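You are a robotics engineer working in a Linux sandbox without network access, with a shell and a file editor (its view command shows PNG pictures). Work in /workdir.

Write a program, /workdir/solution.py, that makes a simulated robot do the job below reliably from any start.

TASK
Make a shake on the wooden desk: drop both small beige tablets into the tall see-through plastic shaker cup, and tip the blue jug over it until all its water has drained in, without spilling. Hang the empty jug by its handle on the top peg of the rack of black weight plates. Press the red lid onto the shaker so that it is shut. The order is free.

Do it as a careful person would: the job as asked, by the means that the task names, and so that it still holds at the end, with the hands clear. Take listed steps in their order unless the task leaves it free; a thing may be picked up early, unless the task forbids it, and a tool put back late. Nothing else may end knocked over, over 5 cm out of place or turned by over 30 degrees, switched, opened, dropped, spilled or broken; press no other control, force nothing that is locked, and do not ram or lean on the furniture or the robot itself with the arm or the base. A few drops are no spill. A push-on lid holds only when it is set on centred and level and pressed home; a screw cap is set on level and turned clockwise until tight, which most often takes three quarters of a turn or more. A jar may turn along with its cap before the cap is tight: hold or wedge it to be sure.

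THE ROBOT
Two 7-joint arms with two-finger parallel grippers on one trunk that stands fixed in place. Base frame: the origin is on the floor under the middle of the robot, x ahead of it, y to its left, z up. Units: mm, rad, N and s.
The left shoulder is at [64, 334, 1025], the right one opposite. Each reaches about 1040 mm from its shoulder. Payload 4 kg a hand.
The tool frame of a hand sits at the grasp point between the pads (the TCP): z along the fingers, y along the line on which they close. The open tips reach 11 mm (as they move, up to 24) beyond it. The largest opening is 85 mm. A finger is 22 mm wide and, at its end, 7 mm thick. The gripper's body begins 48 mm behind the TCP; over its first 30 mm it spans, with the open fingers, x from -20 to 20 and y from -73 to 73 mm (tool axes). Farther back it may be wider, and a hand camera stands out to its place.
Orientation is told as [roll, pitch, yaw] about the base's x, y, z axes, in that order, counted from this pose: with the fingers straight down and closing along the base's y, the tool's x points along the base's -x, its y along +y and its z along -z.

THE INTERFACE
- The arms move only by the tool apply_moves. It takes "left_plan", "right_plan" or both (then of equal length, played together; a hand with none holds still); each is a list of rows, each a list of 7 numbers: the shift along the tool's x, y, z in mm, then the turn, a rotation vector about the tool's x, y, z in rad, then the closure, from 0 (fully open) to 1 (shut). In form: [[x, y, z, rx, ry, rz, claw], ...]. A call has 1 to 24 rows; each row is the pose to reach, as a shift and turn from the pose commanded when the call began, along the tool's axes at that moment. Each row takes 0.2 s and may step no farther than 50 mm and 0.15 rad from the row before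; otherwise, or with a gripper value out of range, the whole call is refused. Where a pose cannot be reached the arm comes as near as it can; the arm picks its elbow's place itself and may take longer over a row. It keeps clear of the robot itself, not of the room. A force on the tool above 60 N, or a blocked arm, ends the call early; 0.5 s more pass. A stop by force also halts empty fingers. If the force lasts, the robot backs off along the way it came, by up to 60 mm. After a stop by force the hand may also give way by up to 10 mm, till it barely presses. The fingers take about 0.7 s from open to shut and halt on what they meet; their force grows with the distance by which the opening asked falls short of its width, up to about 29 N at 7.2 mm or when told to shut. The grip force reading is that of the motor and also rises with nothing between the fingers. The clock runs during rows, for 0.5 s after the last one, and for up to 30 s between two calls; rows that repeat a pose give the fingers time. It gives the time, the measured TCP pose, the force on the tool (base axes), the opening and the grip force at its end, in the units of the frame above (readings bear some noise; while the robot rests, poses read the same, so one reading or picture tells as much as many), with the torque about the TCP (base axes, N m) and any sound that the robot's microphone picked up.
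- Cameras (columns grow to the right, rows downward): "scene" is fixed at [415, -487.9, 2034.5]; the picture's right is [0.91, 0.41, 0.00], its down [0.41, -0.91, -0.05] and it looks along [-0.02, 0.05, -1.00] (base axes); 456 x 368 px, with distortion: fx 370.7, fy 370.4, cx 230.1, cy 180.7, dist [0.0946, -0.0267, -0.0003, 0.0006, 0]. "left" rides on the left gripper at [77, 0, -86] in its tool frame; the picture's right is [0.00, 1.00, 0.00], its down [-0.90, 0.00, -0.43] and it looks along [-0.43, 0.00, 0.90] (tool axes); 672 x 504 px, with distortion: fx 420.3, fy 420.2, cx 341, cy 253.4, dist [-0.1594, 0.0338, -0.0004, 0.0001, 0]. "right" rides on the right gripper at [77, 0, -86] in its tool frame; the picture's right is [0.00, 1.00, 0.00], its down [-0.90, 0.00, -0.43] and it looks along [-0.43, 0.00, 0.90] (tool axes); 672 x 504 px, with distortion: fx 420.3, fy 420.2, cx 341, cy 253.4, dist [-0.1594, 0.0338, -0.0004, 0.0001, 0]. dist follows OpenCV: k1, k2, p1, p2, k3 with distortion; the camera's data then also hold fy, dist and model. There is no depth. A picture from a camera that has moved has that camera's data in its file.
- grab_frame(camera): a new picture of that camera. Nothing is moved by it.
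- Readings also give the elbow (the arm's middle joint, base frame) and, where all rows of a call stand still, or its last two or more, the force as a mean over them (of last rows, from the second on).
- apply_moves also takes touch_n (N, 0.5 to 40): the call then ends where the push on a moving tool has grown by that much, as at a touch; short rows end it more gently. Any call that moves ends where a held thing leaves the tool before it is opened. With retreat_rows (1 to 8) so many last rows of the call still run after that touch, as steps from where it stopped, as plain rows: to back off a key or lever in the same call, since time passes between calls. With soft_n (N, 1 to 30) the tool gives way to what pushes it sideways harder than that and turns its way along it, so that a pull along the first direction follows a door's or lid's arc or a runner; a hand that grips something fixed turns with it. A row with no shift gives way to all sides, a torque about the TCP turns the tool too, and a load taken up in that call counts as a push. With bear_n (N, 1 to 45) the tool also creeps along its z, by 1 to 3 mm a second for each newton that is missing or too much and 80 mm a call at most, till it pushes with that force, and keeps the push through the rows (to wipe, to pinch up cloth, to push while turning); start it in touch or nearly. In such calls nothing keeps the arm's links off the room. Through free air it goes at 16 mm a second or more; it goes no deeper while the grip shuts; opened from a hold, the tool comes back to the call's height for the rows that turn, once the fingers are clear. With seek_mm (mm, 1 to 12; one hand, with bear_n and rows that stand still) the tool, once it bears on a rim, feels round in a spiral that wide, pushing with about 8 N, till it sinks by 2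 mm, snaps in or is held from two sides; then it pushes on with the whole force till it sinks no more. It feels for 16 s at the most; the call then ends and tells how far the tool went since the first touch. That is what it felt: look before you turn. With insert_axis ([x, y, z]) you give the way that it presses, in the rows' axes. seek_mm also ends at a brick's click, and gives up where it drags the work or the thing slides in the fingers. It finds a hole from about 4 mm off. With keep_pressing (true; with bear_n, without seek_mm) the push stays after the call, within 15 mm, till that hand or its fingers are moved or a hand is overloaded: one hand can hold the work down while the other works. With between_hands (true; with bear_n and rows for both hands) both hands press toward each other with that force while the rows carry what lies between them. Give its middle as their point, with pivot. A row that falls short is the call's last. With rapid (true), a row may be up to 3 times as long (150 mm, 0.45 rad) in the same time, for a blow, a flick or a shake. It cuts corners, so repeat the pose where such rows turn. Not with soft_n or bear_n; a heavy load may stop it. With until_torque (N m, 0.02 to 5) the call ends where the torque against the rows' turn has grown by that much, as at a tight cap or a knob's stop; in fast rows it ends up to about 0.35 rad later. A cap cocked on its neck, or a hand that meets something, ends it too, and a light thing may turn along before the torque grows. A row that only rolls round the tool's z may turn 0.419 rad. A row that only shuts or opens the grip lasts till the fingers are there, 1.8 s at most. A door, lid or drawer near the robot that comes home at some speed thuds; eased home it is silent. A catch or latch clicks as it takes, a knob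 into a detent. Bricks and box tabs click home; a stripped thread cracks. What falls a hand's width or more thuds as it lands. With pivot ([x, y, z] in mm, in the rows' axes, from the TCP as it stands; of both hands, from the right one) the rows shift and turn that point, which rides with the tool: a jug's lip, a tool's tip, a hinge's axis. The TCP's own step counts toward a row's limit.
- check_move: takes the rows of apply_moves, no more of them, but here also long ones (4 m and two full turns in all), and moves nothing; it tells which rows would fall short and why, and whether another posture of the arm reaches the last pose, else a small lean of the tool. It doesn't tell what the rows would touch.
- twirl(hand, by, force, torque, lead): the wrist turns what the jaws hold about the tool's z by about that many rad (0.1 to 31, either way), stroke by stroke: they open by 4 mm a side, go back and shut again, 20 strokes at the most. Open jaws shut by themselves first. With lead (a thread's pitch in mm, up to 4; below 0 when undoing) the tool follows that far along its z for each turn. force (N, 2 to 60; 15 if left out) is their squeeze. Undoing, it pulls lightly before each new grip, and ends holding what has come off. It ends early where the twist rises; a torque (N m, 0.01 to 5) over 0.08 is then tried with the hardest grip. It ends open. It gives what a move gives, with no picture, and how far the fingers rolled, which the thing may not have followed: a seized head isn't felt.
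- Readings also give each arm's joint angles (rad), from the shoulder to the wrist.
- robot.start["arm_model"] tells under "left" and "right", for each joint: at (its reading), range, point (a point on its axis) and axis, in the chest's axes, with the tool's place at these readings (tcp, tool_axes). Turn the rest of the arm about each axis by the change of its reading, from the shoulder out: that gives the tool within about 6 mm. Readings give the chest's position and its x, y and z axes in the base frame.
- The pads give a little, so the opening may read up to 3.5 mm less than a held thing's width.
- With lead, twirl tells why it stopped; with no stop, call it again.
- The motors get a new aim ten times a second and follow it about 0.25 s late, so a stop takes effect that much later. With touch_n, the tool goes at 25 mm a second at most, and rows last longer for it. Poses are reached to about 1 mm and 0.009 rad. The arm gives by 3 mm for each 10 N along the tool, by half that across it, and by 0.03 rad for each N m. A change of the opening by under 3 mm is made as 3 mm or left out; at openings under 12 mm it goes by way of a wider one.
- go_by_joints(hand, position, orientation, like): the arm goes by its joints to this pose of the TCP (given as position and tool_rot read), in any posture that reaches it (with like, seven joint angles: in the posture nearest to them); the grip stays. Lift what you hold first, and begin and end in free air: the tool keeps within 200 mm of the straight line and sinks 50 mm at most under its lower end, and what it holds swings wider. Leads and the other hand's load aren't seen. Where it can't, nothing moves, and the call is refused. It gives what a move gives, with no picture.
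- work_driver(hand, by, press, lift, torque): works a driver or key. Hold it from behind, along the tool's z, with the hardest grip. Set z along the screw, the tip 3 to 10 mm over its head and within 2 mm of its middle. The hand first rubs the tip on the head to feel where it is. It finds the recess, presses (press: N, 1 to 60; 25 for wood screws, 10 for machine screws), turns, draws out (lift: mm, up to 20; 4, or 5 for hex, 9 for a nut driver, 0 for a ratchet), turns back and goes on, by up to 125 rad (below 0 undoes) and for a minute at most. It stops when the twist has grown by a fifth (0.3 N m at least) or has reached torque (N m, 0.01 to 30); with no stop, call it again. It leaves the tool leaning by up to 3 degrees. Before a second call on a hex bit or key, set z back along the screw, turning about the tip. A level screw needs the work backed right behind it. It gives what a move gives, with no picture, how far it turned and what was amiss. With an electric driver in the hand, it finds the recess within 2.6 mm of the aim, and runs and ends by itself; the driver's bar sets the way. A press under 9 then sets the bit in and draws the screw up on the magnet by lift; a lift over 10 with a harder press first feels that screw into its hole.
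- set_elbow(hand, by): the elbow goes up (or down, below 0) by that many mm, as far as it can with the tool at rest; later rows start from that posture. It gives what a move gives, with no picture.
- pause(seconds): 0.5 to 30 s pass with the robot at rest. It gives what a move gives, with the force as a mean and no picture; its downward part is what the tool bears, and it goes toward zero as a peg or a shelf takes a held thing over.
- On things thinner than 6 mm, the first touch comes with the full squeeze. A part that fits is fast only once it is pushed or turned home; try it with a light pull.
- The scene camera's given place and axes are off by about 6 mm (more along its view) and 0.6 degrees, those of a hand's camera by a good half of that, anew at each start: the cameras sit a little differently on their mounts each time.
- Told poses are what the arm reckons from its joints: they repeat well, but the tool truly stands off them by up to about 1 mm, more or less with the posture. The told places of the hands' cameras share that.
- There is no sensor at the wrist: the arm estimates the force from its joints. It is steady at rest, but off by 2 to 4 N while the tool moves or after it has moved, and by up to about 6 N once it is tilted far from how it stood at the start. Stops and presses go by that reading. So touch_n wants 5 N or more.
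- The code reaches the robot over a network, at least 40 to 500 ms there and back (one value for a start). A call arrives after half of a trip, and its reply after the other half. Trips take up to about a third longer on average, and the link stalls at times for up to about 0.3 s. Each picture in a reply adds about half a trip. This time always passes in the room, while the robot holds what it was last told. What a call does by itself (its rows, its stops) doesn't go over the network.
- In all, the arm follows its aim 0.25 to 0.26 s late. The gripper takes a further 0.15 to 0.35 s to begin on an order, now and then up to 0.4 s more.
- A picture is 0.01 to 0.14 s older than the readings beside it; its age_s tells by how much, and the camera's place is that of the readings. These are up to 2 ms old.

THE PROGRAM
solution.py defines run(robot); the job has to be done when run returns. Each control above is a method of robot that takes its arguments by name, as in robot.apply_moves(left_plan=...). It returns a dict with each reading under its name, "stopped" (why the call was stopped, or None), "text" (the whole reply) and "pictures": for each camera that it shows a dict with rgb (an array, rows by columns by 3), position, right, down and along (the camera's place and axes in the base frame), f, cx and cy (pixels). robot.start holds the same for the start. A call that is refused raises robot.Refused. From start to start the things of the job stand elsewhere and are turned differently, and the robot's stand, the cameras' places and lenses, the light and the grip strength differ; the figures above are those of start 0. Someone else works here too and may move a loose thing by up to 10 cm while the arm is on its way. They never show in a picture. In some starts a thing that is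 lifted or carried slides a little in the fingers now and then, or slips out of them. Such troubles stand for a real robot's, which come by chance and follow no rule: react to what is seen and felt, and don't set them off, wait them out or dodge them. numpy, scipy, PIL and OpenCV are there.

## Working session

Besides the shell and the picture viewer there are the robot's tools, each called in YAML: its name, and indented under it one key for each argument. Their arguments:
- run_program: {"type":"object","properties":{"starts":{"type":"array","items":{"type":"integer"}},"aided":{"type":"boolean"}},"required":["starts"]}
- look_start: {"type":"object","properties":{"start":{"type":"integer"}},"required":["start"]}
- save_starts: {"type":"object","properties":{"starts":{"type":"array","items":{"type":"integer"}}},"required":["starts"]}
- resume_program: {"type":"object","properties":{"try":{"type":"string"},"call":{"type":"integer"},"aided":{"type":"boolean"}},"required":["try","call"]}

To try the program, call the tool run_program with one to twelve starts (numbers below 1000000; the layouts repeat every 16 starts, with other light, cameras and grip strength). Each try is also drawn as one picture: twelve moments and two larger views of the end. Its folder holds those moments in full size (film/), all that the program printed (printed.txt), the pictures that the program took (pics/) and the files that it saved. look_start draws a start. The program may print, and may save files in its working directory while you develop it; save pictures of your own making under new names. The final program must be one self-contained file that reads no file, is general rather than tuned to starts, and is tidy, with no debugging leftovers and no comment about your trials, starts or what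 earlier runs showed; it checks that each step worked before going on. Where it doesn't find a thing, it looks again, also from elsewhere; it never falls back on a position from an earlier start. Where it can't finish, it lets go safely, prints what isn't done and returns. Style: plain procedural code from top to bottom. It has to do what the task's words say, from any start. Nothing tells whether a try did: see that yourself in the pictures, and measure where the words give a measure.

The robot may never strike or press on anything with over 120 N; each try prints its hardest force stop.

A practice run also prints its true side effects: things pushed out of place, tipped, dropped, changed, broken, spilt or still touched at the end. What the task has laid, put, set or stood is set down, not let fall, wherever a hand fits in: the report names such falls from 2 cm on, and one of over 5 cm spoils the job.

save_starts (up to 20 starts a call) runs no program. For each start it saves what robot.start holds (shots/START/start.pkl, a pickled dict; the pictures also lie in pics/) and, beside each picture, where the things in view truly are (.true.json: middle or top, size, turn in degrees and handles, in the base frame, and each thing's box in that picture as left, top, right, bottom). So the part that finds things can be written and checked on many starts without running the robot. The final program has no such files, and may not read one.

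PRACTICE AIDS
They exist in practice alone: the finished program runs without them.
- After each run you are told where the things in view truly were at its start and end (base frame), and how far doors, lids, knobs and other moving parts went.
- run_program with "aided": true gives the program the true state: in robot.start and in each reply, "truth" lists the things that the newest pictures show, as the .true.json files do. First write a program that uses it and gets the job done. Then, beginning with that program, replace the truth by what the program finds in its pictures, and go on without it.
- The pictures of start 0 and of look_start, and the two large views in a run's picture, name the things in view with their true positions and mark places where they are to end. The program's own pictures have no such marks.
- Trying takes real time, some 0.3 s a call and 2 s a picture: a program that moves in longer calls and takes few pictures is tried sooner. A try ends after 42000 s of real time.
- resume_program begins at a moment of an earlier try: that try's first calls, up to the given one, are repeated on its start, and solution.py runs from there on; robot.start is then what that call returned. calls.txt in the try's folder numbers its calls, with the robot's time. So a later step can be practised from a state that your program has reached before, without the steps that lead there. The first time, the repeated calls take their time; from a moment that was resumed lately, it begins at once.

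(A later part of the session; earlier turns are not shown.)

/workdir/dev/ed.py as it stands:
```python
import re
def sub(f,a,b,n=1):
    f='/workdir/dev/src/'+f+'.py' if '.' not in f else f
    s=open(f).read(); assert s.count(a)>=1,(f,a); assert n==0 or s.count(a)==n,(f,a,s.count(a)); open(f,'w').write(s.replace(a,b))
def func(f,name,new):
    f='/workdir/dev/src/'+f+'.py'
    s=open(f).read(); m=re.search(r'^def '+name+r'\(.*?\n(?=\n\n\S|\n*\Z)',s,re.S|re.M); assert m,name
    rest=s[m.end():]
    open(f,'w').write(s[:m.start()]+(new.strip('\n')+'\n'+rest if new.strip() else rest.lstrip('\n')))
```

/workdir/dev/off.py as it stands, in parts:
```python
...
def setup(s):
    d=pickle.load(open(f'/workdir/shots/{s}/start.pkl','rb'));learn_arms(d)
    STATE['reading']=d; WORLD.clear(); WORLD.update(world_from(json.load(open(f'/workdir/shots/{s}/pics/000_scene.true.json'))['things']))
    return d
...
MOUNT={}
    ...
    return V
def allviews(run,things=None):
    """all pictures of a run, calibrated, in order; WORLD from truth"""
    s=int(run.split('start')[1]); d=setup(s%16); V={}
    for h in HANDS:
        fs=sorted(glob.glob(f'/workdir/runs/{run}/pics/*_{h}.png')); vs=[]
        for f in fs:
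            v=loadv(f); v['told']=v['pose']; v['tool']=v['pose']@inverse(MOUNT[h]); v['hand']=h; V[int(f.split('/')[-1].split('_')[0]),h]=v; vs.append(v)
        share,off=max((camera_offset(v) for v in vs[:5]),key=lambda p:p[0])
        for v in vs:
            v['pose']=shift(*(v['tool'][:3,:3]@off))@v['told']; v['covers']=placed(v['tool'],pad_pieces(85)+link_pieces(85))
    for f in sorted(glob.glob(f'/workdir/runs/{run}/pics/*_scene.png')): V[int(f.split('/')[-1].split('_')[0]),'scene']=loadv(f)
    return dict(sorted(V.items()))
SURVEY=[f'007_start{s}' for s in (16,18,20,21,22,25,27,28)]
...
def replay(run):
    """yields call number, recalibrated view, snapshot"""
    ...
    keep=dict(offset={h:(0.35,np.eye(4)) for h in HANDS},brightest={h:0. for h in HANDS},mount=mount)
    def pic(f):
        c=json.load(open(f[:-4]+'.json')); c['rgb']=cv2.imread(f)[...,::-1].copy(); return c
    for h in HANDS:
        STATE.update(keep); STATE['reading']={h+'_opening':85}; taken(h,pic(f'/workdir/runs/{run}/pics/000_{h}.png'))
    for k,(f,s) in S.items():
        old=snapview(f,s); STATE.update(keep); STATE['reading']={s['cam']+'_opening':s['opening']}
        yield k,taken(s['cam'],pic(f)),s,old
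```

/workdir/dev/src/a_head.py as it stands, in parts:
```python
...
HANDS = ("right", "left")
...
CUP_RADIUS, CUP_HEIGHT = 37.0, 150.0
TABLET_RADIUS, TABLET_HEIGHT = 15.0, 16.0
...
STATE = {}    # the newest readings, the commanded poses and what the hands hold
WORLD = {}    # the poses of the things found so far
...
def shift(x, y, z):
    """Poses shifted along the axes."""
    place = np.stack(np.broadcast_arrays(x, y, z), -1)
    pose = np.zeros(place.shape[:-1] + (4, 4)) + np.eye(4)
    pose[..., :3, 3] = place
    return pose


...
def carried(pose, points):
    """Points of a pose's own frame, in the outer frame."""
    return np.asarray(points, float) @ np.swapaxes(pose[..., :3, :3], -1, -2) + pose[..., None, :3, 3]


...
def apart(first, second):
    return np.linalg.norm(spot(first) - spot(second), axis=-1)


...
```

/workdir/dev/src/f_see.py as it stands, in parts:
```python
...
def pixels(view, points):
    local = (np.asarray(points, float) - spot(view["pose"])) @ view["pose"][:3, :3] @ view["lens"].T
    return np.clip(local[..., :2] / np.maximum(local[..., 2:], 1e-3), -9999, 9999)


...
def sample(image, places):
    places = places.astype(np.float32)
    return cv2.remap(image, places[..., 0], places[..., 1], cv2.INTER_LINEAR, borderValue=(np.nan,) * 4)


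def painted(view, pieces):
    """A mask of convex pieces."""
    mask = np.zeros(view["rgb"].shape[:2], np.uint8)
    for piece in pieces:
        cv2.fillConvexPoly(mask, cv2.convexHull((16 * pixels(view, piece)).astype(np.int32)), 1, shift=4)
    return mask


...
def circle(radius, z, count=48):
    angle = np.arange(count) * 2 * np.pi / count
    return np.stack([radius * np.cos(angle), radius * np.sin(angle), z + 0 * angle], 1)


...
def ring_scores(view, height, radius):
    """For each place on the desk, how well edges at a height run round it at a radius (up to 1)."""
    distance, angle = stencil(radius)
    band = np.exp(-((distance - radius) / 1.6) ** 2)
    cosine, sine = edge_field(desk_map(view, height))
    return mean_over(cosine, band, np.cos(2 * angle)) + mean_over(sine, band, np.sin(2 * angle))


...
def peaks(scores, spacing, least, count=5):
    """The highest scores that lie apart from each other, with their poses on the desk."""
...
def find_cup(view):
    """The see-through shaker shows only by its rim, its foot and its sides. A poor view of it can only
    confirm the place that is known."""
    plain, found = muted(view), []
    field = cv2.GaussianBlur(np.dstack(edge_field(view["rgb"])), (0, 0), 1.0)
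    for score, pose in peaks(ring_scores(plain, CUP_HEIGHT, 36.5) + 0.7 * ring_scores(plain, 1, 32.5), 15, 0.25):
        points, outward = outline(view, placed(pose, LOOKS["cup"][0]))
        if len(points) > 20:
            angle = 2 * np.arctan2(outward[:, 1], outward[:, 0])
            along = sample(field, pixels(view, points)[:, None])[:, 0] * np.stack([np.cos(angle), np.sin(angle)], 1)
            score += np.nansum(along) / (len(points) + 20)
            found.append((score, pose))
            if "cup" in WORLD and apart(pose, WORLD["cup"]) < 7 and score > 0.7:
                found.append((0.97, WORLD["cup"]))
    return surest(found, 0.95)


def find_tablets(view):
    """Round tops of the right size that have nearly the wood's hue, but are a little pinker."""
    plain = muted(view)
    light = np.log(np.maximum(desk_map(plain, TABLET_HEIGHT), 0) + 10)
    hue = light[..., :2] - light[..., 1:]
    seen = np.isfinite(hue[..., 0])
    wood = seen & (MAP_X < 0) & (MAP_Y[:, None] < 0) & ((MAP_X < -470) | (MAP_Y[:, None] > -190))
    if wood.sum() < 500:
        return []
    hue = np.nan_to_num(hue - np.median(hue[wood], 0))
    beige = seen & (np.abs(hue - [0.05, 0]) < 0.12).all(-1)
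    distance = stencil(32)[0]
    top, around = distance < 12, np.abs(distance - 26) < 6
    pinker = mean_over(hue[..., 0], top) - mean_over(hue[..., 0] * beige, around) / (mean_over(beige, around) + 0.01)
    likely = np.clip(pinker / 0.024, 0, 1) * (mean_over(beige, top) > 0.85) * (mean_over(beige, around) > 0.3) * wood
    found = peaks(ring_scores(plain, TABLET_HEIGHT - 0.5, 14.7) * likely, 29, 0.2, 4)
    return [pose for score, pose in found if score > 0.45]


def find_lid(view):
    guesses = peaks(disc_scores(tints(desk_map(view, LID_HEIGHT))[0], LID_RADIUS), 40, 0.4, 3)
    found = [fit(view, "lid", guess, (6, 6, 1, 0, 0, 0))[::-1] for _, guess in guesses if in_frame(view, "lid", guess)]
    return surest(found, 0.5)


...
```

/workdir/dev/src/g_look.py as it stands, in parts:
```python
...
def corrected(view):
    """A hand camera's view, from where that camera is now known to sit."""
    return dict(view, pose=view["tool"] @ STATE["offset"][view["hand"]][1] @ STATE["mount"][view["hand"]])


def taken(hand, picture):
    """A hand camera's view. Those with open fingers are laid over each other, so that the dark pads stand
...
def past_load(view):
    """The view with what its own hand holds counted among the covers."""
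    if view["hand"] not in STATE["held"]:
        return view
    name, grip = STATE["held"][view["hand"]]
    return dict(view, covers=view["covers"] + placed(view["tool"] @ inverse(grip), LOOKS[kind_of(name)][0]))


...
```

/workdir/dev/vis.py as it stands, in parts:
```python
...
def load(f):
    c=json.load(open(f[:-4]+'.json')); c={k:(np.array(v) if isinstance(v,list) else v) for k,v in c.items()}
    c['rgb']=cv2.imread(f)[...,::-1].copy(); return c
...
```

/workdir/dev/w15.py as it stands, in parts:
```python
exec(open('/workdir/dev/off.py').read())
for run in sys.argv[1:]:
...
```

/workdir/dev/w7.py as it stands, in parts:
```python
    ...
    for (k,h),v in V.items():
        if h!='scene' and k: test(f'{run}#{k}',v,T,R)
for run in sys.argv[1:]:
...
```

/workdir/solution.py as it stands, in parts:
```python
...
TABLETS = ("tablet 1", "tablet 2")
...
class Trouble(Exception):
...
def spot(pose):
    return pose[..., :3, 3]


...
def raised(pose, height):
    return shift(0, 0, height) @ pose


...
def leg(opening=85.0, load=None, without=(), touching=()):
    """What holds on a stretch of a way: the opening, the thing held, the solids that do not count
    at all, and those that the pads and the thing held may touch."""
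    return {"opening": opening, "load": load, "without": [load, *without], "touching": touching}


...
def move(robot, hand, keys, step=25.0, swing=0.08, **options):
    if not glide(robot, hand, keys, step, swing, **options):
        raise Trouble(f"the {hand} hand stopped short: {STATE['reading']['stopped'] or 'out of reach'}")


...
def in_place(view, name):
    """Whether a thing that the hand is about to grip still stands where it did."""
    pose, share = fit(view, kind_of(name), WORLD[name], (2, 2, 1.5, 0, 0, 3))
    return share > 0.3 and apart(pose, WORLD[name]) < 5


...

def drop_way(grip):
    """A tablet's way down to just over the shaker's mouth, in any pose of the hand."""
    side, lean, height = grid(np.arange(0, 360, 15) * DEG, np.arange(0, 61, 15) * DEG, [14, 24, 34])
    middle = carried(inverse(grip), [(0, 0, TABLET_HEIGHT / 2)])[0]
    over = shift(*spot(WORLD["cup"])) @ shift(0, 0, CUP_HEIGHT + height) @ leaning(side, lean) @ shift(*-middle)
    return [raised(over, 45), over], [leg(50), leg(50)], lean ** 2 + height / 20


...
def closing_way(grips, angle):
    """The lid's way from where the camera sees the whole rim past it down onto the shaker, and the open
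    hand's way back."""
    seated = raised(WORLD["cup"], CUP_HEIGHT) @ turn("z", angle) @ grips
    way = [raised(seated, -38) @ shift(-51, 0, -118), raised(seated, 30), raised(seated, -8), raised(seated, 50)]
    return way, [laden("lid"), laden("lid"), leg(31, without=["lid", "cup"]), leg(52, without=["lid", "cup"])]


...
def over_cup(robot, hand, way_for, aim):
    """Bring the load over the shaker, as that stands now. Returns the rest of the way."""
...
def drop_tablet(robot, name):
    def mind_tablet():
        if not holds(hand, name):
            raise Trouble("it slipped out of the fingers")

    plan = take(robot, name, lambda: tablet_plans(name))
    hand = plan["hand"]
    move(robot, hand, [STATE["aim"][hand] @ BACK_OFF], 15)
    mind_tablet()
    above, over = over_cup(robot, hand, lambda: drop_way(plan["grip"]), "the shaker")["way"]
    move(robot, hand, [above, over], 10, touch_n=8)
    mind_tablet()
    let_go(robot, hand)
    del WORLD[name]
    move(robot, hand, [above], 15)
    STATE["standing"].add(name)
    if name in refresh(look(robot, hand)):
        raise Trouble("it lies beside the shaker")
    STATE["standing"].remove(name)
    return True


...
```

```bash
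cd /workdir; python3 - <<'E'
exec(open('/workdir/dev/ed.py').read())
sub('f_see','''    for score, pose in peaks(ring_scores(plain, CUP_HEIGHT, 36.5) + 0.7 * ring_scores(plain, 1, 32.5), 15, 0.25):
''','''    rim = ring_scores(plain, CUP_HEIGHT, 36.5)
    rims = [pose for _, pose in peaks(rim, 15, 0.3)]
    for score, pose in peaks(rim + 0.7 * ring_scores(plain, 1, 32.5), 15, 0.25):
        pose = next((other for other in rims if apart(other, pose) < 4), pose)
''')
E
python3 - <<'E'
import re
p='/workdir/dev/off.py'; s=open(p).read()
a=s.index('def allviews'); b=s.index('SURVEY=')
s=s[:a]+'''def pic(f):
    c=json.load(open(f[:-4]+'.json')); c['rgb']=cv2.imread(f)[...,::-1].copy(); return c
def allviews(run,things=None):
    """all pictures of a run, calibrated, in order; WORLD from truth"""
    s=int(run.split('start')[1]); d=setup(s%16); V={}
    STATE.update(offset={h:(0.35,np.eye(4)) for h in HANDS},brightest={h:0. for h in HANDS},mount=MOUNT,held={})
    for h in HANDS:
        STATE['reading']={h+'_opening':85}
        for f in sorted(glob.glob(f'/workdir/runs/{run}/pics/*_{h}.png')): V[int(f.split('/')[-1].split('_')[0]),h]=taken(h,pic(f))
    return dict(sorted((k,corrected(v)) for k,v in V.items()))
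'''+s[b:]
open(p,'w').write(s)
E
cat > dev/w16.py <<'E'
exec(open('/workdir/dev/off.py').read())
import inspect
src=open('/workdir/dev/src/f_see.py').read(); a=src.index('def find_tablets'); b=src.index('def find_lid')
f=src[a:b]; f=f[:f.index('    found = peaks(')]+'''    t,b=ring_scores(plain, TABLET_HEIGHT - 0.5, 14.7),ring_scores(plain, 0.5, 14.7)
    return [peaks((t+w*b)/(1+w)*likely,29,.1,5) for w in (0,.5,1)]
'''
exec(f.replace('return []','return [[],[],[]]'))
R=[[],[],[]]
def inview(v,P):
    p=pixels(v,carried(P,circle(18,10,12)))
    m=np.isfinite(v['rgb'][...,0])&(painted(v,v['covers'])==0)
    return np.nan_to_num(sample(m.astype(np.float32),p[:,None])).mean()
def test(tag,v,T,cup):
    for r,F in zip(R,find_tablets(v)):
        F=[(s,p) for s,p in F if apart(p,cup)>42]
        for t in T:
            if inview(v,t)>.95: r.append((tag,'T',*max([(s,apart(p,t)) for s,p in F if apart(p,t)<14],default=(0,0))))
        r.append((tag,'F',max([s for s,p in F if all(apart(p,t)>=14 for t in T)],default=0),0))
for run in SURVEY:
    V=allviews(run); T=dict(WORLD)
    for (k,h),v in V.items():
        if k: test(f'{run}#{k}',v,T['tablets'],T['cup'])
for run in sys.argv[1:]:
    for k,v,s,old in replay(run):
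        if 'desk' not in WORLD or 'cup' not in WORLD: continue
        test(f'{run}#{k}',past_load(v),[shift(*t['centre'][:2],780) for t in s['truth']['tablet'] if t['centre'][2]<790],WORLD['cup'])
for r in R:
    t=np.array([x[2:] for x in r if x[1]=='T']); f=sorted([(round(float(x[2]),2),x[0]) for x in r if x[1]=='F'])[-5:]
    print(len(t),np.sort(t[:,0])[:28],np.median(t[:,0]),'err',np.sort(t[t[:,0]>.3,1])[-12:],'false',f)
E
OMP_NUM_THREADS=1 python3 dev/w16.py 014_start13 014_start2
```

```text
73 [0.36 0.38 0.4  0.45 0.46 0.49 0.5  0.5  0.52 0.53 0.54 0.54 0.54 0.55 0.57 0.58 0.58 0.59 0.59 0.59 0.59 0.6  0.6  0.6  0.6  0.6  0.61 0.61] 0.6655709743499756 err [3.46 3.52 3.96 4.08 4.13 4.43 4.53 4.81 4.82 4.93 6.02 8.98] false [(0.38, '007_start20#10'), (0.38, '014_start13#37'), (0.38, '014_start13#64'), (0.39, '014_start2#133'), (0.4, '007_start27#8')]
73 [0.28 0.31 0.36 0.39 0.42 0.44 0.46 0.46 0.47 0.47 0.47 0.49 0.5  0.5  0.51 0.51 0.51 0.52 0.52 0.52 0.54 0.54 0.55 0.55 0.55 0.55 0.56 0.56] 0.5820065140724182 err [3.96 4.11 4.19 4.48 4.49 4.5  4.63 4.84 6.   6.5  6.83 8.48] false [(0.27, '007_start20#10'), (0.27, '014_start13#64'), (0.29, '007_start27#8'), (0.29, '014_start2#17'), (0.33, '014_start2#79')]
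73 [0.27 0.3  0.36 0.37 0.38 0.4  0.43 0.44 0.44 0.45 0.47 0.48 0.48 0.48 0.49 0.49 0.49 0.49 0.5  0.5  0.51 0.51 0.51 0.51 0.52 0.52 0.52 0.53] 0.5686664581298828 err [4.85 5.02 5.13 5.16 5.58 6.09 6.88 7.11 7.12 7.6  8.43 8.64] false [(0.24, '014_start2#20'), (0.26, '014_start2#107'), (0.28, '014_start2#109'), (0.29, '014_start2#17'), (0.31, '014_start2#79')]
```

```bash
cd /workdir; python3 - <<'E'
exec(open('/workdir/dev/ed.py').read())
sub('h_ways','''def drop_way(grip):
    """A tablet's way down to just over the shaker's mouth, in any pose of the hand."""
''','''def sighting(tools):
    """Poses, turned like these, from which the camera sees the shaker's whole rim past a small load."""
    return shift(*np.moveaxis(spot(raised(WORLD["cup"], CUP_HEIGHT)) - spot(tools), -1, 0)) @ tools @ shift(-51, 0, -118)


def drop_way(grip):
    """A tablet's way down to just over the shaker's mouth, in any pose of the hand."""
''')
sub('h_ways','''    return [raised(over, 45), over], [leg(50), leg(50)], lean ** 2 + height / 20''','''    return [sighting(over), raised(over, 25), over], [leg(50)] * 3, lean ** 2 + height / 20''')
sub('h_ways','''    """The lid's way from where the camera sees the whole rim past it down onto the shaker, and the open
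    hand's way back."""''','''    """The lid's way down onto the shaker, and the open hand's way back."""''')
sub('h_ways','''[raised(seated, -38) @ shift(-51, 0, -118), raised''','''[sighting(seated), raised''')
sub('i_steps','''    above, over = over_cup(robot, hand, lambda: drop_way(plan["grip"]), "the shaker")["way"]
    move(robot, hand, [above, over], 10, touch_n=8)
''','''    back, above, over = over_cup(robot, hand, lambda: drop_way(plan["grip"]), "the shaker")["way"]
    mind_tablet()
    move(robot, hand, [above], 15)
    move(robot, hand, [over], 8, touch_n=8)
''')
sub('i_steps','''    move(robot, hand, [above], 15)
    STATE["standing"].add(name)''','''    move(robot, hand, [above, back], 15)
    STATE["standing"].add(name)''')
sub('g_look','''    return share > 0.3 and apart(pose, WORLD[name]) < 5''','''    return share > (0.17 if name in TABLETS else 0.3) and apart(pose, WORLD[name]) < 5''')
E
cat dev/src/*.py dev/hooks.py > solution.py
(OMP_NUM_THREADS=1 python3 dev/mock.py 0 1 2 3 4 5 6 7 > /tmp/o1 2>&1 &  OMP_NUM_THREADS=1 python3 dev/mock.py 8 9 10 11 12 13 14 15 > /tmp/o2 2>&1; wait); cat /tmp/o1 /tmp/o2 | cut -c1-260
```

```text
0 5 sim 282 cpu 12 tR225/0:2.6 >shaker:1.6 tR195/15:1.7 >shaker:2.3 jR0/30:1.5 tip122 >down:1.5 set[-360  -55] jR160/15:1.3 >peg:2.2 lR240/0:2.0 >shaker:0.5
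1 5 sim 268 cpu 10 tR150/0:3.0 >shaker:1.7 tR180/30:2.0 >shaker:1.5 jR340/15:3.6 tip122 >down:1.5 set[-360  -55] jR160/15:1.4 >peg:2.0 lR240/0:2.0 >shaker:0.6
2 5 sim 275 cpu 11 tR330/0:4.1 >shaker:1.7 tR75/15:1.7 >shaker:2.5 jR0/15:2.1 tip122 >down:1.5 set[-360  -55] jR160/15:1.3 >peg:0.5 lR240/0:2.0 >shaker:0.6
3 5 sim 288 cpu 13 tR135/15:1.9 >shaker:2.0 tR285/0:3.3 >shaker:2.5 jR0/30:1.5 tip122 >down:1.6 set[-400  -55] jR160/15:1.4 >peg:1.0 lR240/0:2.1 >shaker:0.6
4 5 sim 288 cpu 11 tR135/0:4.0 >shaker:2.5 tR150/60:4.3 >shaker:1.7 jR340/30:1.5 tip122 >down:2.2 set[-400  -55] jR140/15:2.1 >peg:0.9 lR285/0:2.0 >shaker:0.3
5 5 sim 279 cpu 9 jR320/45:4.9 tip122 >down:2.7 set[-560 -125] jR160/30:2.0 >peg:1.3 tR105/30:2.8 >shaker:2.2 tR120/45:2.5 >shaker:1.7 lR150/12:2.6 >shaker:0.2
6 5 sim 337 cpu 14 tR210/30:5.4 >shaker:1.6 jR200/45:27.0 set[-360  -55] jR320/30:5.4 tip122 >down:8.6 set[-320  -55] jL180/60:8.4 >peg:4.8 tR135/60:7.5 >shaker:3.6 lR150/12:2.8 >shaker:1.4
7 5 sim 278 cpu 8 tL75/60:5.0 >shaker:2.2 tL135/45:3.1 >shaker:2.1 jR340/45:3.4 tip122 >down:6.6 set[-360  -55] jR220/15:5.8 >peg:4.7 lR300/0:2.2 >shaker:0.6
8 5 sim 295 cpu 12 tR45/0:4.4 >shaker:1.8 tR120/30:2.0 >shaker:1.6 jR0/15:2.3 tip122 >down:1.6 set[-320  -55] jR160/15:1.5 >peg:1.6 lR300/0:2.6 >shaker:0.2
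9 5 sim 265 cpu 9 tR60/45:2.6 >shaker:1.5 tR120/15:1.7 >shaker:2.4 jR340/30:2.1 tip122 >down:1.7 set[-560 -125] jR140/0:1.7 >peg:0.5 lR285/0:2.0 >shaker:0.4
10 5 sim 325 cpu 16 tR75/30:2.3 >shaker:1.6 tR120/15:1.8 >shaker:3.0 jR0/0:2.6 set[-200  -55] jR0/30:1.2 tip122 >down:1.5 set[-320  -55] jR160/15:1.3 >peg:0.5 lR285/0:2.0 >shaker:0.9
11 5 sim 323 cpu 14 tL75/30:2.9 >shaker:2.1 tL120/60:3.9 >shaker:2.1 jL200/60:4.5 set[-400  -55] jR340/30:2.7 tip122 >down:5.4 set[-400  -55] jR220/15:5.2 >peg:3.8 lR150/12:3.0 >shaker:0.9
12 5 sim 264 cpu 7 tL60/45:3.2 >shaker:2.0 tL135/60:3.9 >shaker:2.7 jR40/45:4.7 tip122 >down:2.7 set[-360  -90] jR140/45:2.6 >peg:0.4 lR150/12:2.6 >shaker:0.2
13 5 sim 323 cpu 11 tL75/30:2.9 >shaker:2.1 tL120/60:4.1 >shaker:2.6 jR220/30:6.0 set[-360  -55] jR340/30:1.9 tip122 >down:3.5 set[-360  -55] jR220/15:3.3 >peg:1.9 lR285/0:2.0 >shaker:0.4
14 5 sim 269 cpu 8 tL90/60:6.7 >shaker:2.6 tL120/45:3.3 >shaker:2.1 jR40/45:4.5 tip122 >down:2.1 set[-360  -55] jR140/30:2.0 >peg:1.1 lR150/12:2.5 >shaker:0.2
15 5 sim 274 cpu 13 tR60/0:3.2 >shaker:2.0 tR60/0:1.7 >shaker:1.9 jR0/30:1.5 tip122 >down:1.6 set[-360  -55] jR160/15:1.4 >peg:1.6 lR315/0:3.4 >shaker:1.2
```

run_program:
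  starts: [37,38,39,43]
  aided: true

```text
start 37: the program ran to its end; ended at 361 s after 159 calls; force stops 0; side effects: none; picture: runs/015_start37/film.png
truly, at the start (base frame, mm): whey tablet middle [846.0, -142.0, 788.0], turned 21.0 degrees; shaker top [754.0, -236.0, 788.0], turned -154.0 degrees; whey tablet middle [918.0, -98.0, 788.0], turned 126.0 degrees; milk jug middle [788.0, -97.0, 830.0], turned -138.0 degrees; shaker cup middle [754.0, -236.0, 855.0], turned -154.0 degrees; plate tree top peg top [463.0, 364.0, 1132.0], turned -45.0 degrees; weight plate middle [493.0, 394.0, 1117.0], turned -45.0 degrees; weight plate middle [511.0, 412.0, 1117.0], turned -45.0 degrees
truly, at the end (base frame, mm): whey tablet middle [759.0, -246.0, 803.0], turned 15.0 degrees; whey tablet middle [749.0, -220.0, 796.0], turned 82.0 degrees; milk jug middle [441.0, 341.0, 1081.0], turned 136.0 degrees; shaker cup middle [754.0, -234.0, 855.0], turned -154.0 degrees; plate tree top peg top [463.0, 364.0, 1132.0], turned -45.0 degrees; weight plate middle [493.0, 394.0, 1117.0], turned -45.0 degrees; weight plate middle [511.0, 412.0, 1117.0], turned -45.0 degrees; primer can button middle [290.0, -644.0, 933.0], slid to -0.0 (shut 0.0, open 4.0); weight plate middle [487.0, 387.0, 897.0], turned -45.0 degrees; primer can middle [290.0, -644.0, 851.0], turned 45.0 degrees; weight plate middle [509.0, 410.0, 897.0], turned -45.0 degrees; brush glass middle [403.0, -516.0, 822.0], turned 45.0 degrees; paint pot lid middle [410.0, -651.0, 819.0], turned -135.0 degrees
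truly, parts that move: primer can button slides from 0 (shut) to 4 (open) mm: -0 at the start, -0 to -0 on the way, -0 at the end; spray booth lamp switch slides from 0 (shut) to 16 (open) mm: 0 at the start, 0 to 0 on the way, 0 at the end; spray booth fan switch slides from 0 (shut) to 16 (open) mm: 0 at the start, 0 to 0 on the way, 0 at the end; coin counter zero button slides from 0 (shut) to 2 (open) mm: -0 at the start, -0 to -0 on the way, -0 at the end; card shredder power switch slides from 0 (shut) to 16 (open) mm: 0 at the start, 0 to 0 on the way, 0 at the end
  0.6  2.1] 
    seen: cup [-414.2 -110. ] err[-1.8  0.7] moved0.0 | lid [-559.8 -220.7] err[-0.5 -0.6] moved1.7   scores [0.97, 0.92]
#138 314.4 apply r rows4  desk[-577.  -210.5  123.1] op52.4/0.1 F[-0.5  0.8 -0.3] slack0.88  
#139 317.7 apply r rows10 touch desk[-568.6 -215.5   73.8] op52.4/0.1 F[ 0.6  1.  -0.5] slack0.97  
#140 look right 0.90 [-1.4  0.6  2.1] 
      fit lid 0.92 [0.6 0.1 0.9] [ 0.   0.  -0.2]
#141 320.9 apply r rows8 touch desk[-562.6 -219.6   39.5] op52.4/0.0 F[-0.5  0.7  1.3] slack1.02  
#142 look right 0.90 [-1.4  0.6  2.1] 
      fit lid 0.88 [ 0.5 -0.   1. ] [0.  0.  0.2]
#143 323.8 apply r rows2  desk[-562.5 -219.6   39.8] op31.5/29.2 F[-0.4  0.7  1.5] slack1.02  
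#144 326.5 apply r rows9  desk[-562.3 -219.6  120.3] op31.5/29.2 F[-0.1  1.3 -1.6] slack0.86  
  -- press_lid ['right'] t=326
#145 look right 0.90 [-1.4  0.6  2.1] ('lid', [729.0, -417.0, 877.0], 45.0, 0)
    grip change [ 1.4  0.  -0.1] [-0.  -0.4 -0. ] tilt 0.4 [0.88]
#146 331.1 apply r rows15  desk[-486.9  -90.   254. ] op31.5/28.6 F[ 0.9 -0.3 -1.7] slack0.61  
  brought the shaker cost 0.1 1
#147 look right 0.90 [-1.4  0.6  2.1] ('lid', [690.0, -272.0, 1009.0], 62.0, 0)
    seen: cup [-412.3 -110.4] err[-0.1  1.8] moved2.0   scores [1.38]
#148 look right 0.90 [-1.4  0.6  2.1] ('lid', [690.0, -272.0, 1009.0], 62.0, 0)
    grip change [-0.1 -0.   1.1] [ 0.  -0.  -0.1] tilt 0.2 [0.92]
#149 336.2 apply r rows14  desk[-416.4 -109.1  220.3] op31.5/29.2 F[-0.3  1.2 -0.6] slack0.55  
#150 look right 0.90 [-1.4  0.6  2.1] ('lid', [753.0, -235.0, 976.0], 62.0, 0)
    grip change [0.1 0.  0.2] [ 0.1 -0.2 -0. ] tilt 0.4 [0.86]
#151 338.9 apply r rows6  desk[-416.6 -109.3  200.5] op31.5/28.9 F[ 0.5 -0.3 -0.1] slack0.61  
#152 342.9 apply r rows21 touch desk[-415.7 -108.6  193.9] op31.5/29.0 F[0.2 2.7 0.6] slack0.64 stopped in row 15 (right hand): the force on the tool changed by as much as was asked; the commanded pose now  
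#153 346.1 apply r rows12 bear desk[-414.4 -107.9  190.3] op31.5/28.6 F[-7.1  0.2 44.5] slack0.71  heard: snap
#154 349.0 apply r rows10 bear desk[-415.1 -109.1  190.7] op31.5/29.2 F[0.4 2.2 1.9] slack0.66  
#155 350.9 apply r rows2  desk[-416.2 -109.4  188.6] op52.4/0.1 F[ 0.6  0.  -0.5] slack0.66  
#156 353.8 apply r rows10  desk[-416.7 -108.9  258.1] op52.4/0.1 F[-0.4  0.6 -1.5] slack0.46  
#157 look right 0.90 [-1.4  0.6  2.1] 
      fit lid 0.91 [0.7 0.7 2. ] [0. 0. 0.]
END ['hang', 'lid', 'pour', 'tablet 1', 'tablet 2'] t=360 calls 159 pics 47 cpu 27

start 38: the program ran to its end; ended at 473 s after 234 calls; force stops 0; side effects: none; picture: runs/015_start38/film.png
truly, at the start (base frame, mm): whey tablet middle [733.0, -296.0, 788.0], turned 81.0 degrees; shaker top [677.0, -233.0, 788.0], turned -61.0 degrees; whey tablet middle [984.0, -67.0, 788.0], turned -167.0 degrees; milk jug middle [836.0, -143.0, 830.0], turned 47.0 degrees; shaker cup middle [677.0, -233.0, 855.0], turned -61.0 degrees; plate tree top peg top [499.0, 399.0, 1132.0], turned -45.0 degrees; weight plate middle [528.0, 429.0, 1117.0], turned -45.0 degrees; weight plate middle [547.0, 447.0, 1117.0], turned -45.0 degrees
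truly, at the end (base frame, mm): shaker top [679.0, -234.0, 788.0], turned -61.0 degrees; milk jug middle [466.0, 367.0, 1081.0], turned -44.0 degrees; shaker cup middle [679.0, -234.0, 855.0], turned -61.0 degrees; plate tree top peg top [499.0, 399.0, 1132.0], turned -45.0 degrees; primer can button middle [325.0, -608.0, 933.0], slid to -0.0 (shut 0.0, open 4.0); weight plate middle [528.0, 429.0, 1117.0], turned -45.0 degrees; weight plate middle [547.0, 447.0, 1117.0], turned -45.0 degrees; primer can middle [325.0, -608.0, 851.0], turned 45.0 degrees; weight plate middle [522.0, 423.0, 897.0], turned -45.0 degrees; brush glass middle [438.0, -481.0, 822.0], turned 45.0 degrees; weight plate middle [545.0, 445.0, 897.0], turned -45.0 degrees; sanding block middle [226.0, -693.0, 795.0], turned 45.0 degrees; paint pot lid middle [445.0, -615.0, 819.0], turned -135.0 degrees; paint pot lid middle [410.0, -651.0, 819.0], turned -135.0 degrees; paint pot lid middle [375.0, -686.0, 819.0], turned -135.0 degrees
truly, parts that move: primer can button slides from 0 (shut) to 4 (open) mm: -0 at the start, -0 to -0 on the way, -0 at the end; spray booth lamp switch slides from 0 (shut) to 16 (open) mm: 0 at the start, 0 to 0 on the way, 0 at the end; spray booth fan switch slides from 0 (shut) to 16 (open) mm: 0 at the start, 0 to 0 on the way, 0 at the end; coin counter zero button slides from 0 (shut) to 2 (open) mm: -0 at the start, -0 to -0 on the way, -0 at the end
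cost 4.6
#212 look right 0.82 [ 4.2 -0.4 -2.4] 
    seen: lid [-552.6 -219.9] err[0.6 2.6] moved3.5   scores [0.48, 0.85]
#213 433.6 apply r rows4  desk[-566.6 -205.1  123.5] op52.4/0.0 F[-0.9 -0.2 -0.6] slack0.96  
#214 436.6 apply r rows10 touch desk[-559.2 -212.9   73.8] op52.4/0.0 F[-0.1  0.7 -0.1] slack0.97  
#215 look right 0.82 [ 4.2 -0.4 -2.4] 
      fit lid 0.82 [0.2 0.5 1.2] [ 0.   0.  -0.1]
#216 439.2 apply r rows8 touch desk[-554.5 -218.2   39.9] op52.4/0.0 F[-1.1  0.   0.1] slack0.96  
#217 look right 0.82 [ 4.2 -0.4 -2.4] 
      fit lid 0.77 [-0.1  0.6  1.1] [ 0.   0.  -0.1]
#218 441.1 apply r rows2  desk[-554.2 -218.4   40.6] op31.9/29.7 F[-0.5  0.1  2.6] slack0.96  
#219 443.6 apply r rows9  desk[-554.7 -218.2  120.4] op31.9/29.7 F[ 0.4  0.3 -1.3] slack0.86  
  -- press_lid ['right'] t=444
#220 look right 0.82 [ 4.2 -0.4 -2.4] ('lid', [764.0, -383.0, 876.0], 45.0, 0)
    grip change [-0.4  0.  -0.3] [ 0.  -0.2 -0. ] tilt 0.3 [0.84]
#221 448.4 apply r rows19  desk[-584.8  -53.8  254.5] op31.9/29.7 F[-0.6 -0.5 -0.3] slack0.80  
  brought the shaker cost 0.8 3
#222 look right 0.82 [ 4.2 -0.4 -2.4] ('lid', [626.0, -285.0, 1010.0], 90.0, 0)
    seen: cup [-508.8  -54.4] err[1.6 1.7] moved1.3   scores [1.35]
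#223 look right 0.82 [ 4.2 -0.4 -2.4] ('lid', [626.0, -285.0, 1010.0], 90.0, 0)
    grip change [-0.1 -0.1 -0.4] [-0.   0.6 -0. ] tilt 0.7 [0.71]
#224 452.5 apply r rows14  desk[-510.3  -54.5  218.7] op31.9/29.4 F[-1.1 -0.2  0.1] slack0.79  
#225 look right 0.82 [ 4.2 -0.4 -2.4] ('lid', [679.0, -234.0, 974.0], 90.0, 1)
    grip change [ 0.5 -0.2 -0.1] [-0.2 -0.6 -0. ] tilt 0.6 [0.73]
#226 454.6 apply r rows6  desk[-510.8  -54.4  199.2] op31.9/30.2 F[-1.3  0.7  0.5] slack0.86  
#227 458.2 apply r rows22 touch desk[-510.6  -55.   192.8] op31.9/29.5 F[-0.3 -0.5  0.9] slack0.87 stopped in row 15 (right hand): the force on the tool changed by as much as was asked; the commanded pose now  
#228 461.2 apply r rows12 bear desk[-510.5  -55.4  191.6] op31.9/30.1 F[-11.3  -3.3  45. ] slack0.91  heard: snap
#229 463.8 apply r rows10 bear desk[-511.2  -54.9  191.9] op31.9/30.3 F[0.1 0.  0.9] slack0.89  
#230 465.5 apply r rows2  desk[-511.1  -55.   191.8] op52.4/0.2 F[-0.3  0.1  0.7] slack0.87  
#231 468.3 apply r rows11  desk[-510.7  -54.7  261.2] op52.4/0.1 F[-1.   1.1 -0.1] slack0.67  
#232 look right 0.82 [ 4.2 -0.4 -2.4] 
      fit lid 0.77 [-0.3 -0.4  2.8] [0. 0. 0.]
END ['hang', 'lid', 'pour', 'tablet 1', 'tablet 2'] t=473 calls 234 pics 65 cpu 45

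start 39: the program ran to its end; ended at 213 s after 99 calls; force stops 0; side effects: milk jug is still touched; picture: runs/015_start39/film.png
truly, at the start (base frame, mm): whey tablet middle [749.0, -173.0, 788.0], turned 15.0 degrees; shaker top [680.0, -225.0, 788.0], turned -141.0 degrees; whey tablet middle [953.0, 154.0, 788.0], turned -21.0 degrees; milk jug middle [829.0, -80.0, 830.0], turned -108.0 degrees; shaker cup middle [680.0, -225.0, 855.0], turned -141.0 degrees; plate tree top peg top [463.0, 435.0, 1132.0], turned -45.0 degrees; weight plate middle [493.0, 464.0, 1117.0], turned -45.0 degrees; weight plate middle [511.0, 483.0, 1117.0], turned -45.0 degrees
truly, at the end (base frame, mm): whey tablet middle [676.0, -218.0, 812.0], turned 14.0 degrees; shaker top [680.0, -227.0, 788.0], turned -141.0 degrees; whey tablet middle [677.0, -228.0, 796.0], turned -74.0 degrees; milk jug middle [190.0, -407.0, 1088.0], turned 163.0 degrees; shaker cup middle [680.0, -227.0, 855.0], turned -141.0 degrees; plate tree top peg top [463.0, 435.0, 1132.0], turned -45.0 degrees; primer can button middle [290.0, -573.0, 933.0], slid to -0.0 (shut 0.0, open 4.0); weight plate middle [493.0, 464.0, 1117.0], turned -45.0 degrees; weight plate middle [511.0, 483.0, 1117.0], turned -45.0 degrees; primer can middle [290.0, -573.0, 851.0], turned 45.0 degrees; weight plate middle [487.0, 458.0, 897.0], turned -45.0 degrees; brush glass middle [403.0, -446.0, 822.0], turned 45.0 degrees; weight plate middle [509.0, 481.0, 897.0], turned -45.0 degrees; sanding block middle [191.0, -658.0, 795.0], turned 45.0 degrees; paint pot lid middle [304.0, -686.0, 819.0], turned -135.0 degrees; paint pot middle [339.0, -651.0, 796.0], turned -135.0 degrees
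truly, parts that move: spray booth lamp switch slides from 0 (shut) to 16 (open) mm: 0 at the start, 0 to 0 on the way, 0 at the end; spray booth fan switch slides from 0 (shut) to 16 (open) mm: 0 at the start, 0 to 0 on the way, 0 at the end; coin counter zero button slides from 0 (shut) to 2 (open) mm: -0 at the start, -0 to -0 on the way, -0 at the end; primer can button slides from 0 (shut) to 4 (open) mm: -0 at the start, -0 to -0 on the way, -0 at the end
93.0, 11)
    grip change [-0.2 -0.   0.1] [-0.1 -0.2  0.1] tilt 11.9 [0.65]
    seen: cup [-507.5  -99.1] err[-0.5  1.4] moved1.1   scores [1.18, 0.0]
#81 175.9 apply r rows10  desk[-544.6 -136.8  232.4] op61.7/20.8 F[ 0.4 -0.7 -2.6] slack0.88  
#82 look right 0.87 [ 5.5 -0.1 -3.6] ('jug', [680.0, -308.0, 983.0], -93.0, 24)
    grip change [-0.2  0.1  0. ] [-0.  -0.3  0.2] tilt 25.3 [0.63]
    seen: cup [-508.  -99.] err[-0.9  1.1] moved0.5   scores [1.33, 0.0]
#83 179.1 apply r rows10  desk[-541.  -132.7  228.2] op61.7/21.0 F[-0.1 -0.7 -3. ] slack0.91  
#84 look right 0.87 [ 5.5 -0.1 -3.6] ('jug', [679.0, -309.0, 987.0], -94.0, 36)
    grip change [ 0.  -0.1  0. ] [-0.2 -0.4  0.2] tilt 38.3 [0.66]
#85 181.7 apply r rows9  desk[-538.7 -130.2  217.7] op61.7/20.9 F[ 0.5 -0.2 -3.8] slack0.93  
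#86 look right 0.87 [ 5.5 -0.1 -3.6] ('jug', [679.0, -309.0, 983.0], -94.0, 47)
    grip change [ 0. -0.  0.] [-0.2 -0.2  0.2] tilt 49.1 [0.65]
#87 184.2 apply r rows9  desk[-534.7 -125.7  207.7] op60.7/19.0 F[ 0.2  0.7 -3.3] slack0.91  
#88 look right 0.87 [ 5.5 -0.1 -3.6] ('jug', [691.0, -289.0, 952.0], -93.0, 24)
#89 188.8 apply r rows18  desk[-580.2 -172.3  263.3] op60.7/19.1 F[-1.6  0.4 -2.2] slack0.63  
pour: the jug does not sit in the fingers as it should
===== recover [] t=189
the arms find no way to set the jug down
  -- withdraw ['right'] t=189
#90 191.8 apply r rows12  desk[-640.2 -201.3  374. ] op60.7/19.7 F[-0.8 -0.4 -2.2] slack0.31  
#91 196.1 apply r rows18  desk[-461.2 -162.9  250.3] op60.7/19.6 F[ 0.  -0.9 -1.5] slack1.12  
#92 200.2 apply r rows18  desk[-279.9 -124.8  125.9] op60.7/19.9 F[ 0.   0.  -2.3] slack1.12  
  brought set the jug down cost 6.5 185
  -- set_down ['right'] t=200
#93 201.6 apply r rows4  desk[-280.1 -124.9  125.9] op60.7/18.9 F[ 0.3  0.  -2.5] slack1.12  
#94 look right 0.87 [ 5.5 -0.1 -3.6] ('jug', [867.0, -82.0, 858.0], -141.0, 28)
    grip change [-0.9  0.3  5.6] [-2.3 29.3 -1. ] tilt 29.3 [0.21, 0.23, 0.3, 0.17, 0.37, 0.16, 0.17, 0.64, 0.24, 0.27, 0.68, 0.2]
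#95 205.4 apply r rows14  desk[-282.1 -123.9  116.9] op60.7/19.6 F[ 1.1 -0.3 -3.2] slack0.01  
the right hand stopped short: out of reach
  -- withdraw ['right'] t=205
the arms find no way to set the jug down
  -- withdraw ['right'] t=205
  -- withdraw ['right'] t=205
not done: dropping the first tablet in
not done: dropping the second tablet in
not done: pouring the water in
not done: hanging the jug up
not done: pressing the lid on
END [] t=213 calls 99 pics 26 cpu 22

start 43: the program ran to its end; ended at 325 s after 161 calls; force stops 0; side effects: none; picture: runs/015_start43/film.png
truly, at the start (base frame, mm): whey tablet middle [683.0, -192.0, 788.0], turned -137.0 degrees; shaker top [650.0, -289.0, 788.0], turned -46.0 degrees; whey tablet middle [962.0, 38.0, 788.0], turned -110.0 degrees; milk jug middle [823.0, -133.0, 830.0], turned -15.0 degrees; shaker cup middle [650.0, -289.0, 855.0], turned -46.0 degrees; plate tree top peg top [499.0, 399.0, 1132.0], turned -45.0 degrees; weight plate middle [528.0, 429.0, 1117.0], turned -45.0 degrees; weight plate middle [547.0, 447.0, 1117.0], turned -45.0 degrees
truly, at the end (base frame, mm): whey tablet middle [733.0, -276.0, 788.0], turned -142.0 degrees; shaker top [650.0, -289.0, 788.0], turned -46.0 degrees; whey tablet middle [635.0, -284.0, 796.0], turned -159.0 degrees; milk jug middle [474.0, 375.0, 1081.0], turned 125.0 degrees; shaker cup middle [650.0, -289.0, 855.0], turned -46.0 degrees; plate tree top peg top [499.0, 399.0, 1132.0], turned -45.0 degrees; primer can button middle [325.0, -608.0, 933.0], slid to -0.0 (shut 0.0, open 4.0); weight plate middle [528.0, 429.0, 1117.0], turned -45.0 degrees; weight plate middle [547.0, 447.0, 1117.0], turned -45.0 degrees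; primer can middle [325.0, -608.0, 851.0], turned 45.0 degrees; weight plate middle [522.0, 423.0, 897.0], turned -45.0 degrees; brush glass middle [438.0, -481.0, 822.0], turned 45.0 degrees; weight plate middle [545.0, 445.0, 897.0], turned -45.0 degrees; sanding block middle [226.0, -693.0, 795.0], turned 45.0 degrees; paint pot lid middle [445.0, -615.0, 819.0], turned -135.0 degrees; paint pot lid middle [410.0, -651.0, 819.0], turned -135.0 degrees
truly, parts that move: primer can button slides from 0 (shut) to 4 (open) mm: -0 at the start, -0 to -0 on the way, -0 at the end; spray booth lamp switch slides from 0 (shut) to 16 (open) mm: 0 at the start, 0 to 0 on the way, 0 at the end; spray booth fan switch slides from 0 (shut) to 16 (open) mm: 0 at the start, 0 to 0 on the way, 0 at the end; coin counter zero button slides from 0 (shut) to 2 (open) mm: -0 at the start, -0 to -0 on the way, -0 at the end; card shredder power switch slides from 0 (shut) to 16 (open) mm: 0 at the start, 0 to 0 on the way, 0 at the end
0.1] [ 0.   0.1 -0. ] tilt 76.0 [0.7]
      fit peg 0.46 [-0.5  0.5 -0. ] [0. 0. 0.]
#146 289.7 apply r rows5  desk[-293.5  490.5  297.4] op61.9/41.0 F[-1.3 -1.7 -2.9] slack0.54  
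#147 293.9 apply r rows18 touch desk[-236.7  491.2  297.5] op61.9/40.7 F[ 0.1 -1.1 -1.9] slack0.43  
#148 296.8 apply r rows14 touch desk[-236.4  492.   294.5] op61.9/40.6 F[-0.5 -0.7  1.5] slack0.44 stopped in row 12 (right hand): the force on the tool changed by as much as was asked; the commanded pose now  
#149 298.2 apply r rows2  desk[-236.3  491.9  294.4] op85.2/0.1 F[-0.5 -0.5  1. ] slack0.44  
#150 301.7 apply r rows14  desk[-264.2  419.9  332. ] op85.2/0.0 F[-0.7  1.8 -2.1] slack0.43  
#151 look right 0.90 [ 3.2 -0.6 -1.5] 
      fit jug 0.60 [-13.7   2.1  10.5] [ 1.1 11.8 -0.4]
===== drop_tablet ['tablet 2'] t=302
  -- take ['tablet 2'] t=302
tablet 2: the arms find no way to take the tablet 2
===== recover [] t=302
  -- withdraw ['right'] t=302
#152 304.5 apply r rows9  desk[-292.9  344.5  370.7] op85.2/0.0 F[-0.9  0.4 -0.2] slack0.30  
===== drop_tablet ['tablet 2'] t=304
  -- take ['tablet 2'] t=304
tablet 2: the arms find no way to take the tablet 2
===== recover [] t=304
  -- withdraw ['right'] t=304
#153 306.1 apply r rows4  desk[-292.9  344.9  370.9] op85.2/0.1 F[-1.   0.5 -0.2] slack0.30  
===== drop_tablet ['tablet 2'] t=306
  -- take ['tablet 2'] t=306
tablet 2: the arms find no way to take the tablet 2
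===== recover [] t=306
  -- withdraw ['right'] t=306
#154 307.6 apply r rows4  desk[-292.9  344.9  370.9] op85.2/0.2 F[-0.9  0.5 -0.2] slack0.30  
===== drop_tablet ['tablet 2'] t=308
  -- take ['tablet 2'] t=308
tablet 2: the arms find no way to take the tablet 2
===== recover [] t=308
  -- withdraw ['right'] t=308
#155 309.2 apply r rows4  desk[-292.9  344.9  370.9] op85.2/0.0 F[-1.   0.5 -0.2] slack0.30  
===== drop_tablet ['tablet 2'] t=309
  -- take ['tablet 2'] t=309
tablet 2: the arms find no way to take the tablet 2
===== recover [] t=309
  -- withdraw ['right'] t=309
#156 310.8 apply r rows4  desk[-292.9  344.9  370.9] op85.2/0.0 F[-1.   0.5 -0.2] slack0.30  
===== drop_tablet ['tablet 2'] t=311
  -- take ['tablet 2'] t=311
tablet 2: the arms find no way to take the tablet 2
===== recover [] t=311
  -- withdraw ['right'] t=311
#157 312.4 apply r rows4  desk[-292.9  344.9  370.9] op85.2/0.1 F[-1.   0.5 -0.2] slack0.30  
not done: dropping the second tablet in
not done: pressing the lid on
END ['hang', 'pour', 'tablet 1'] t=325 calls 161 pics 44 cpu 34
```

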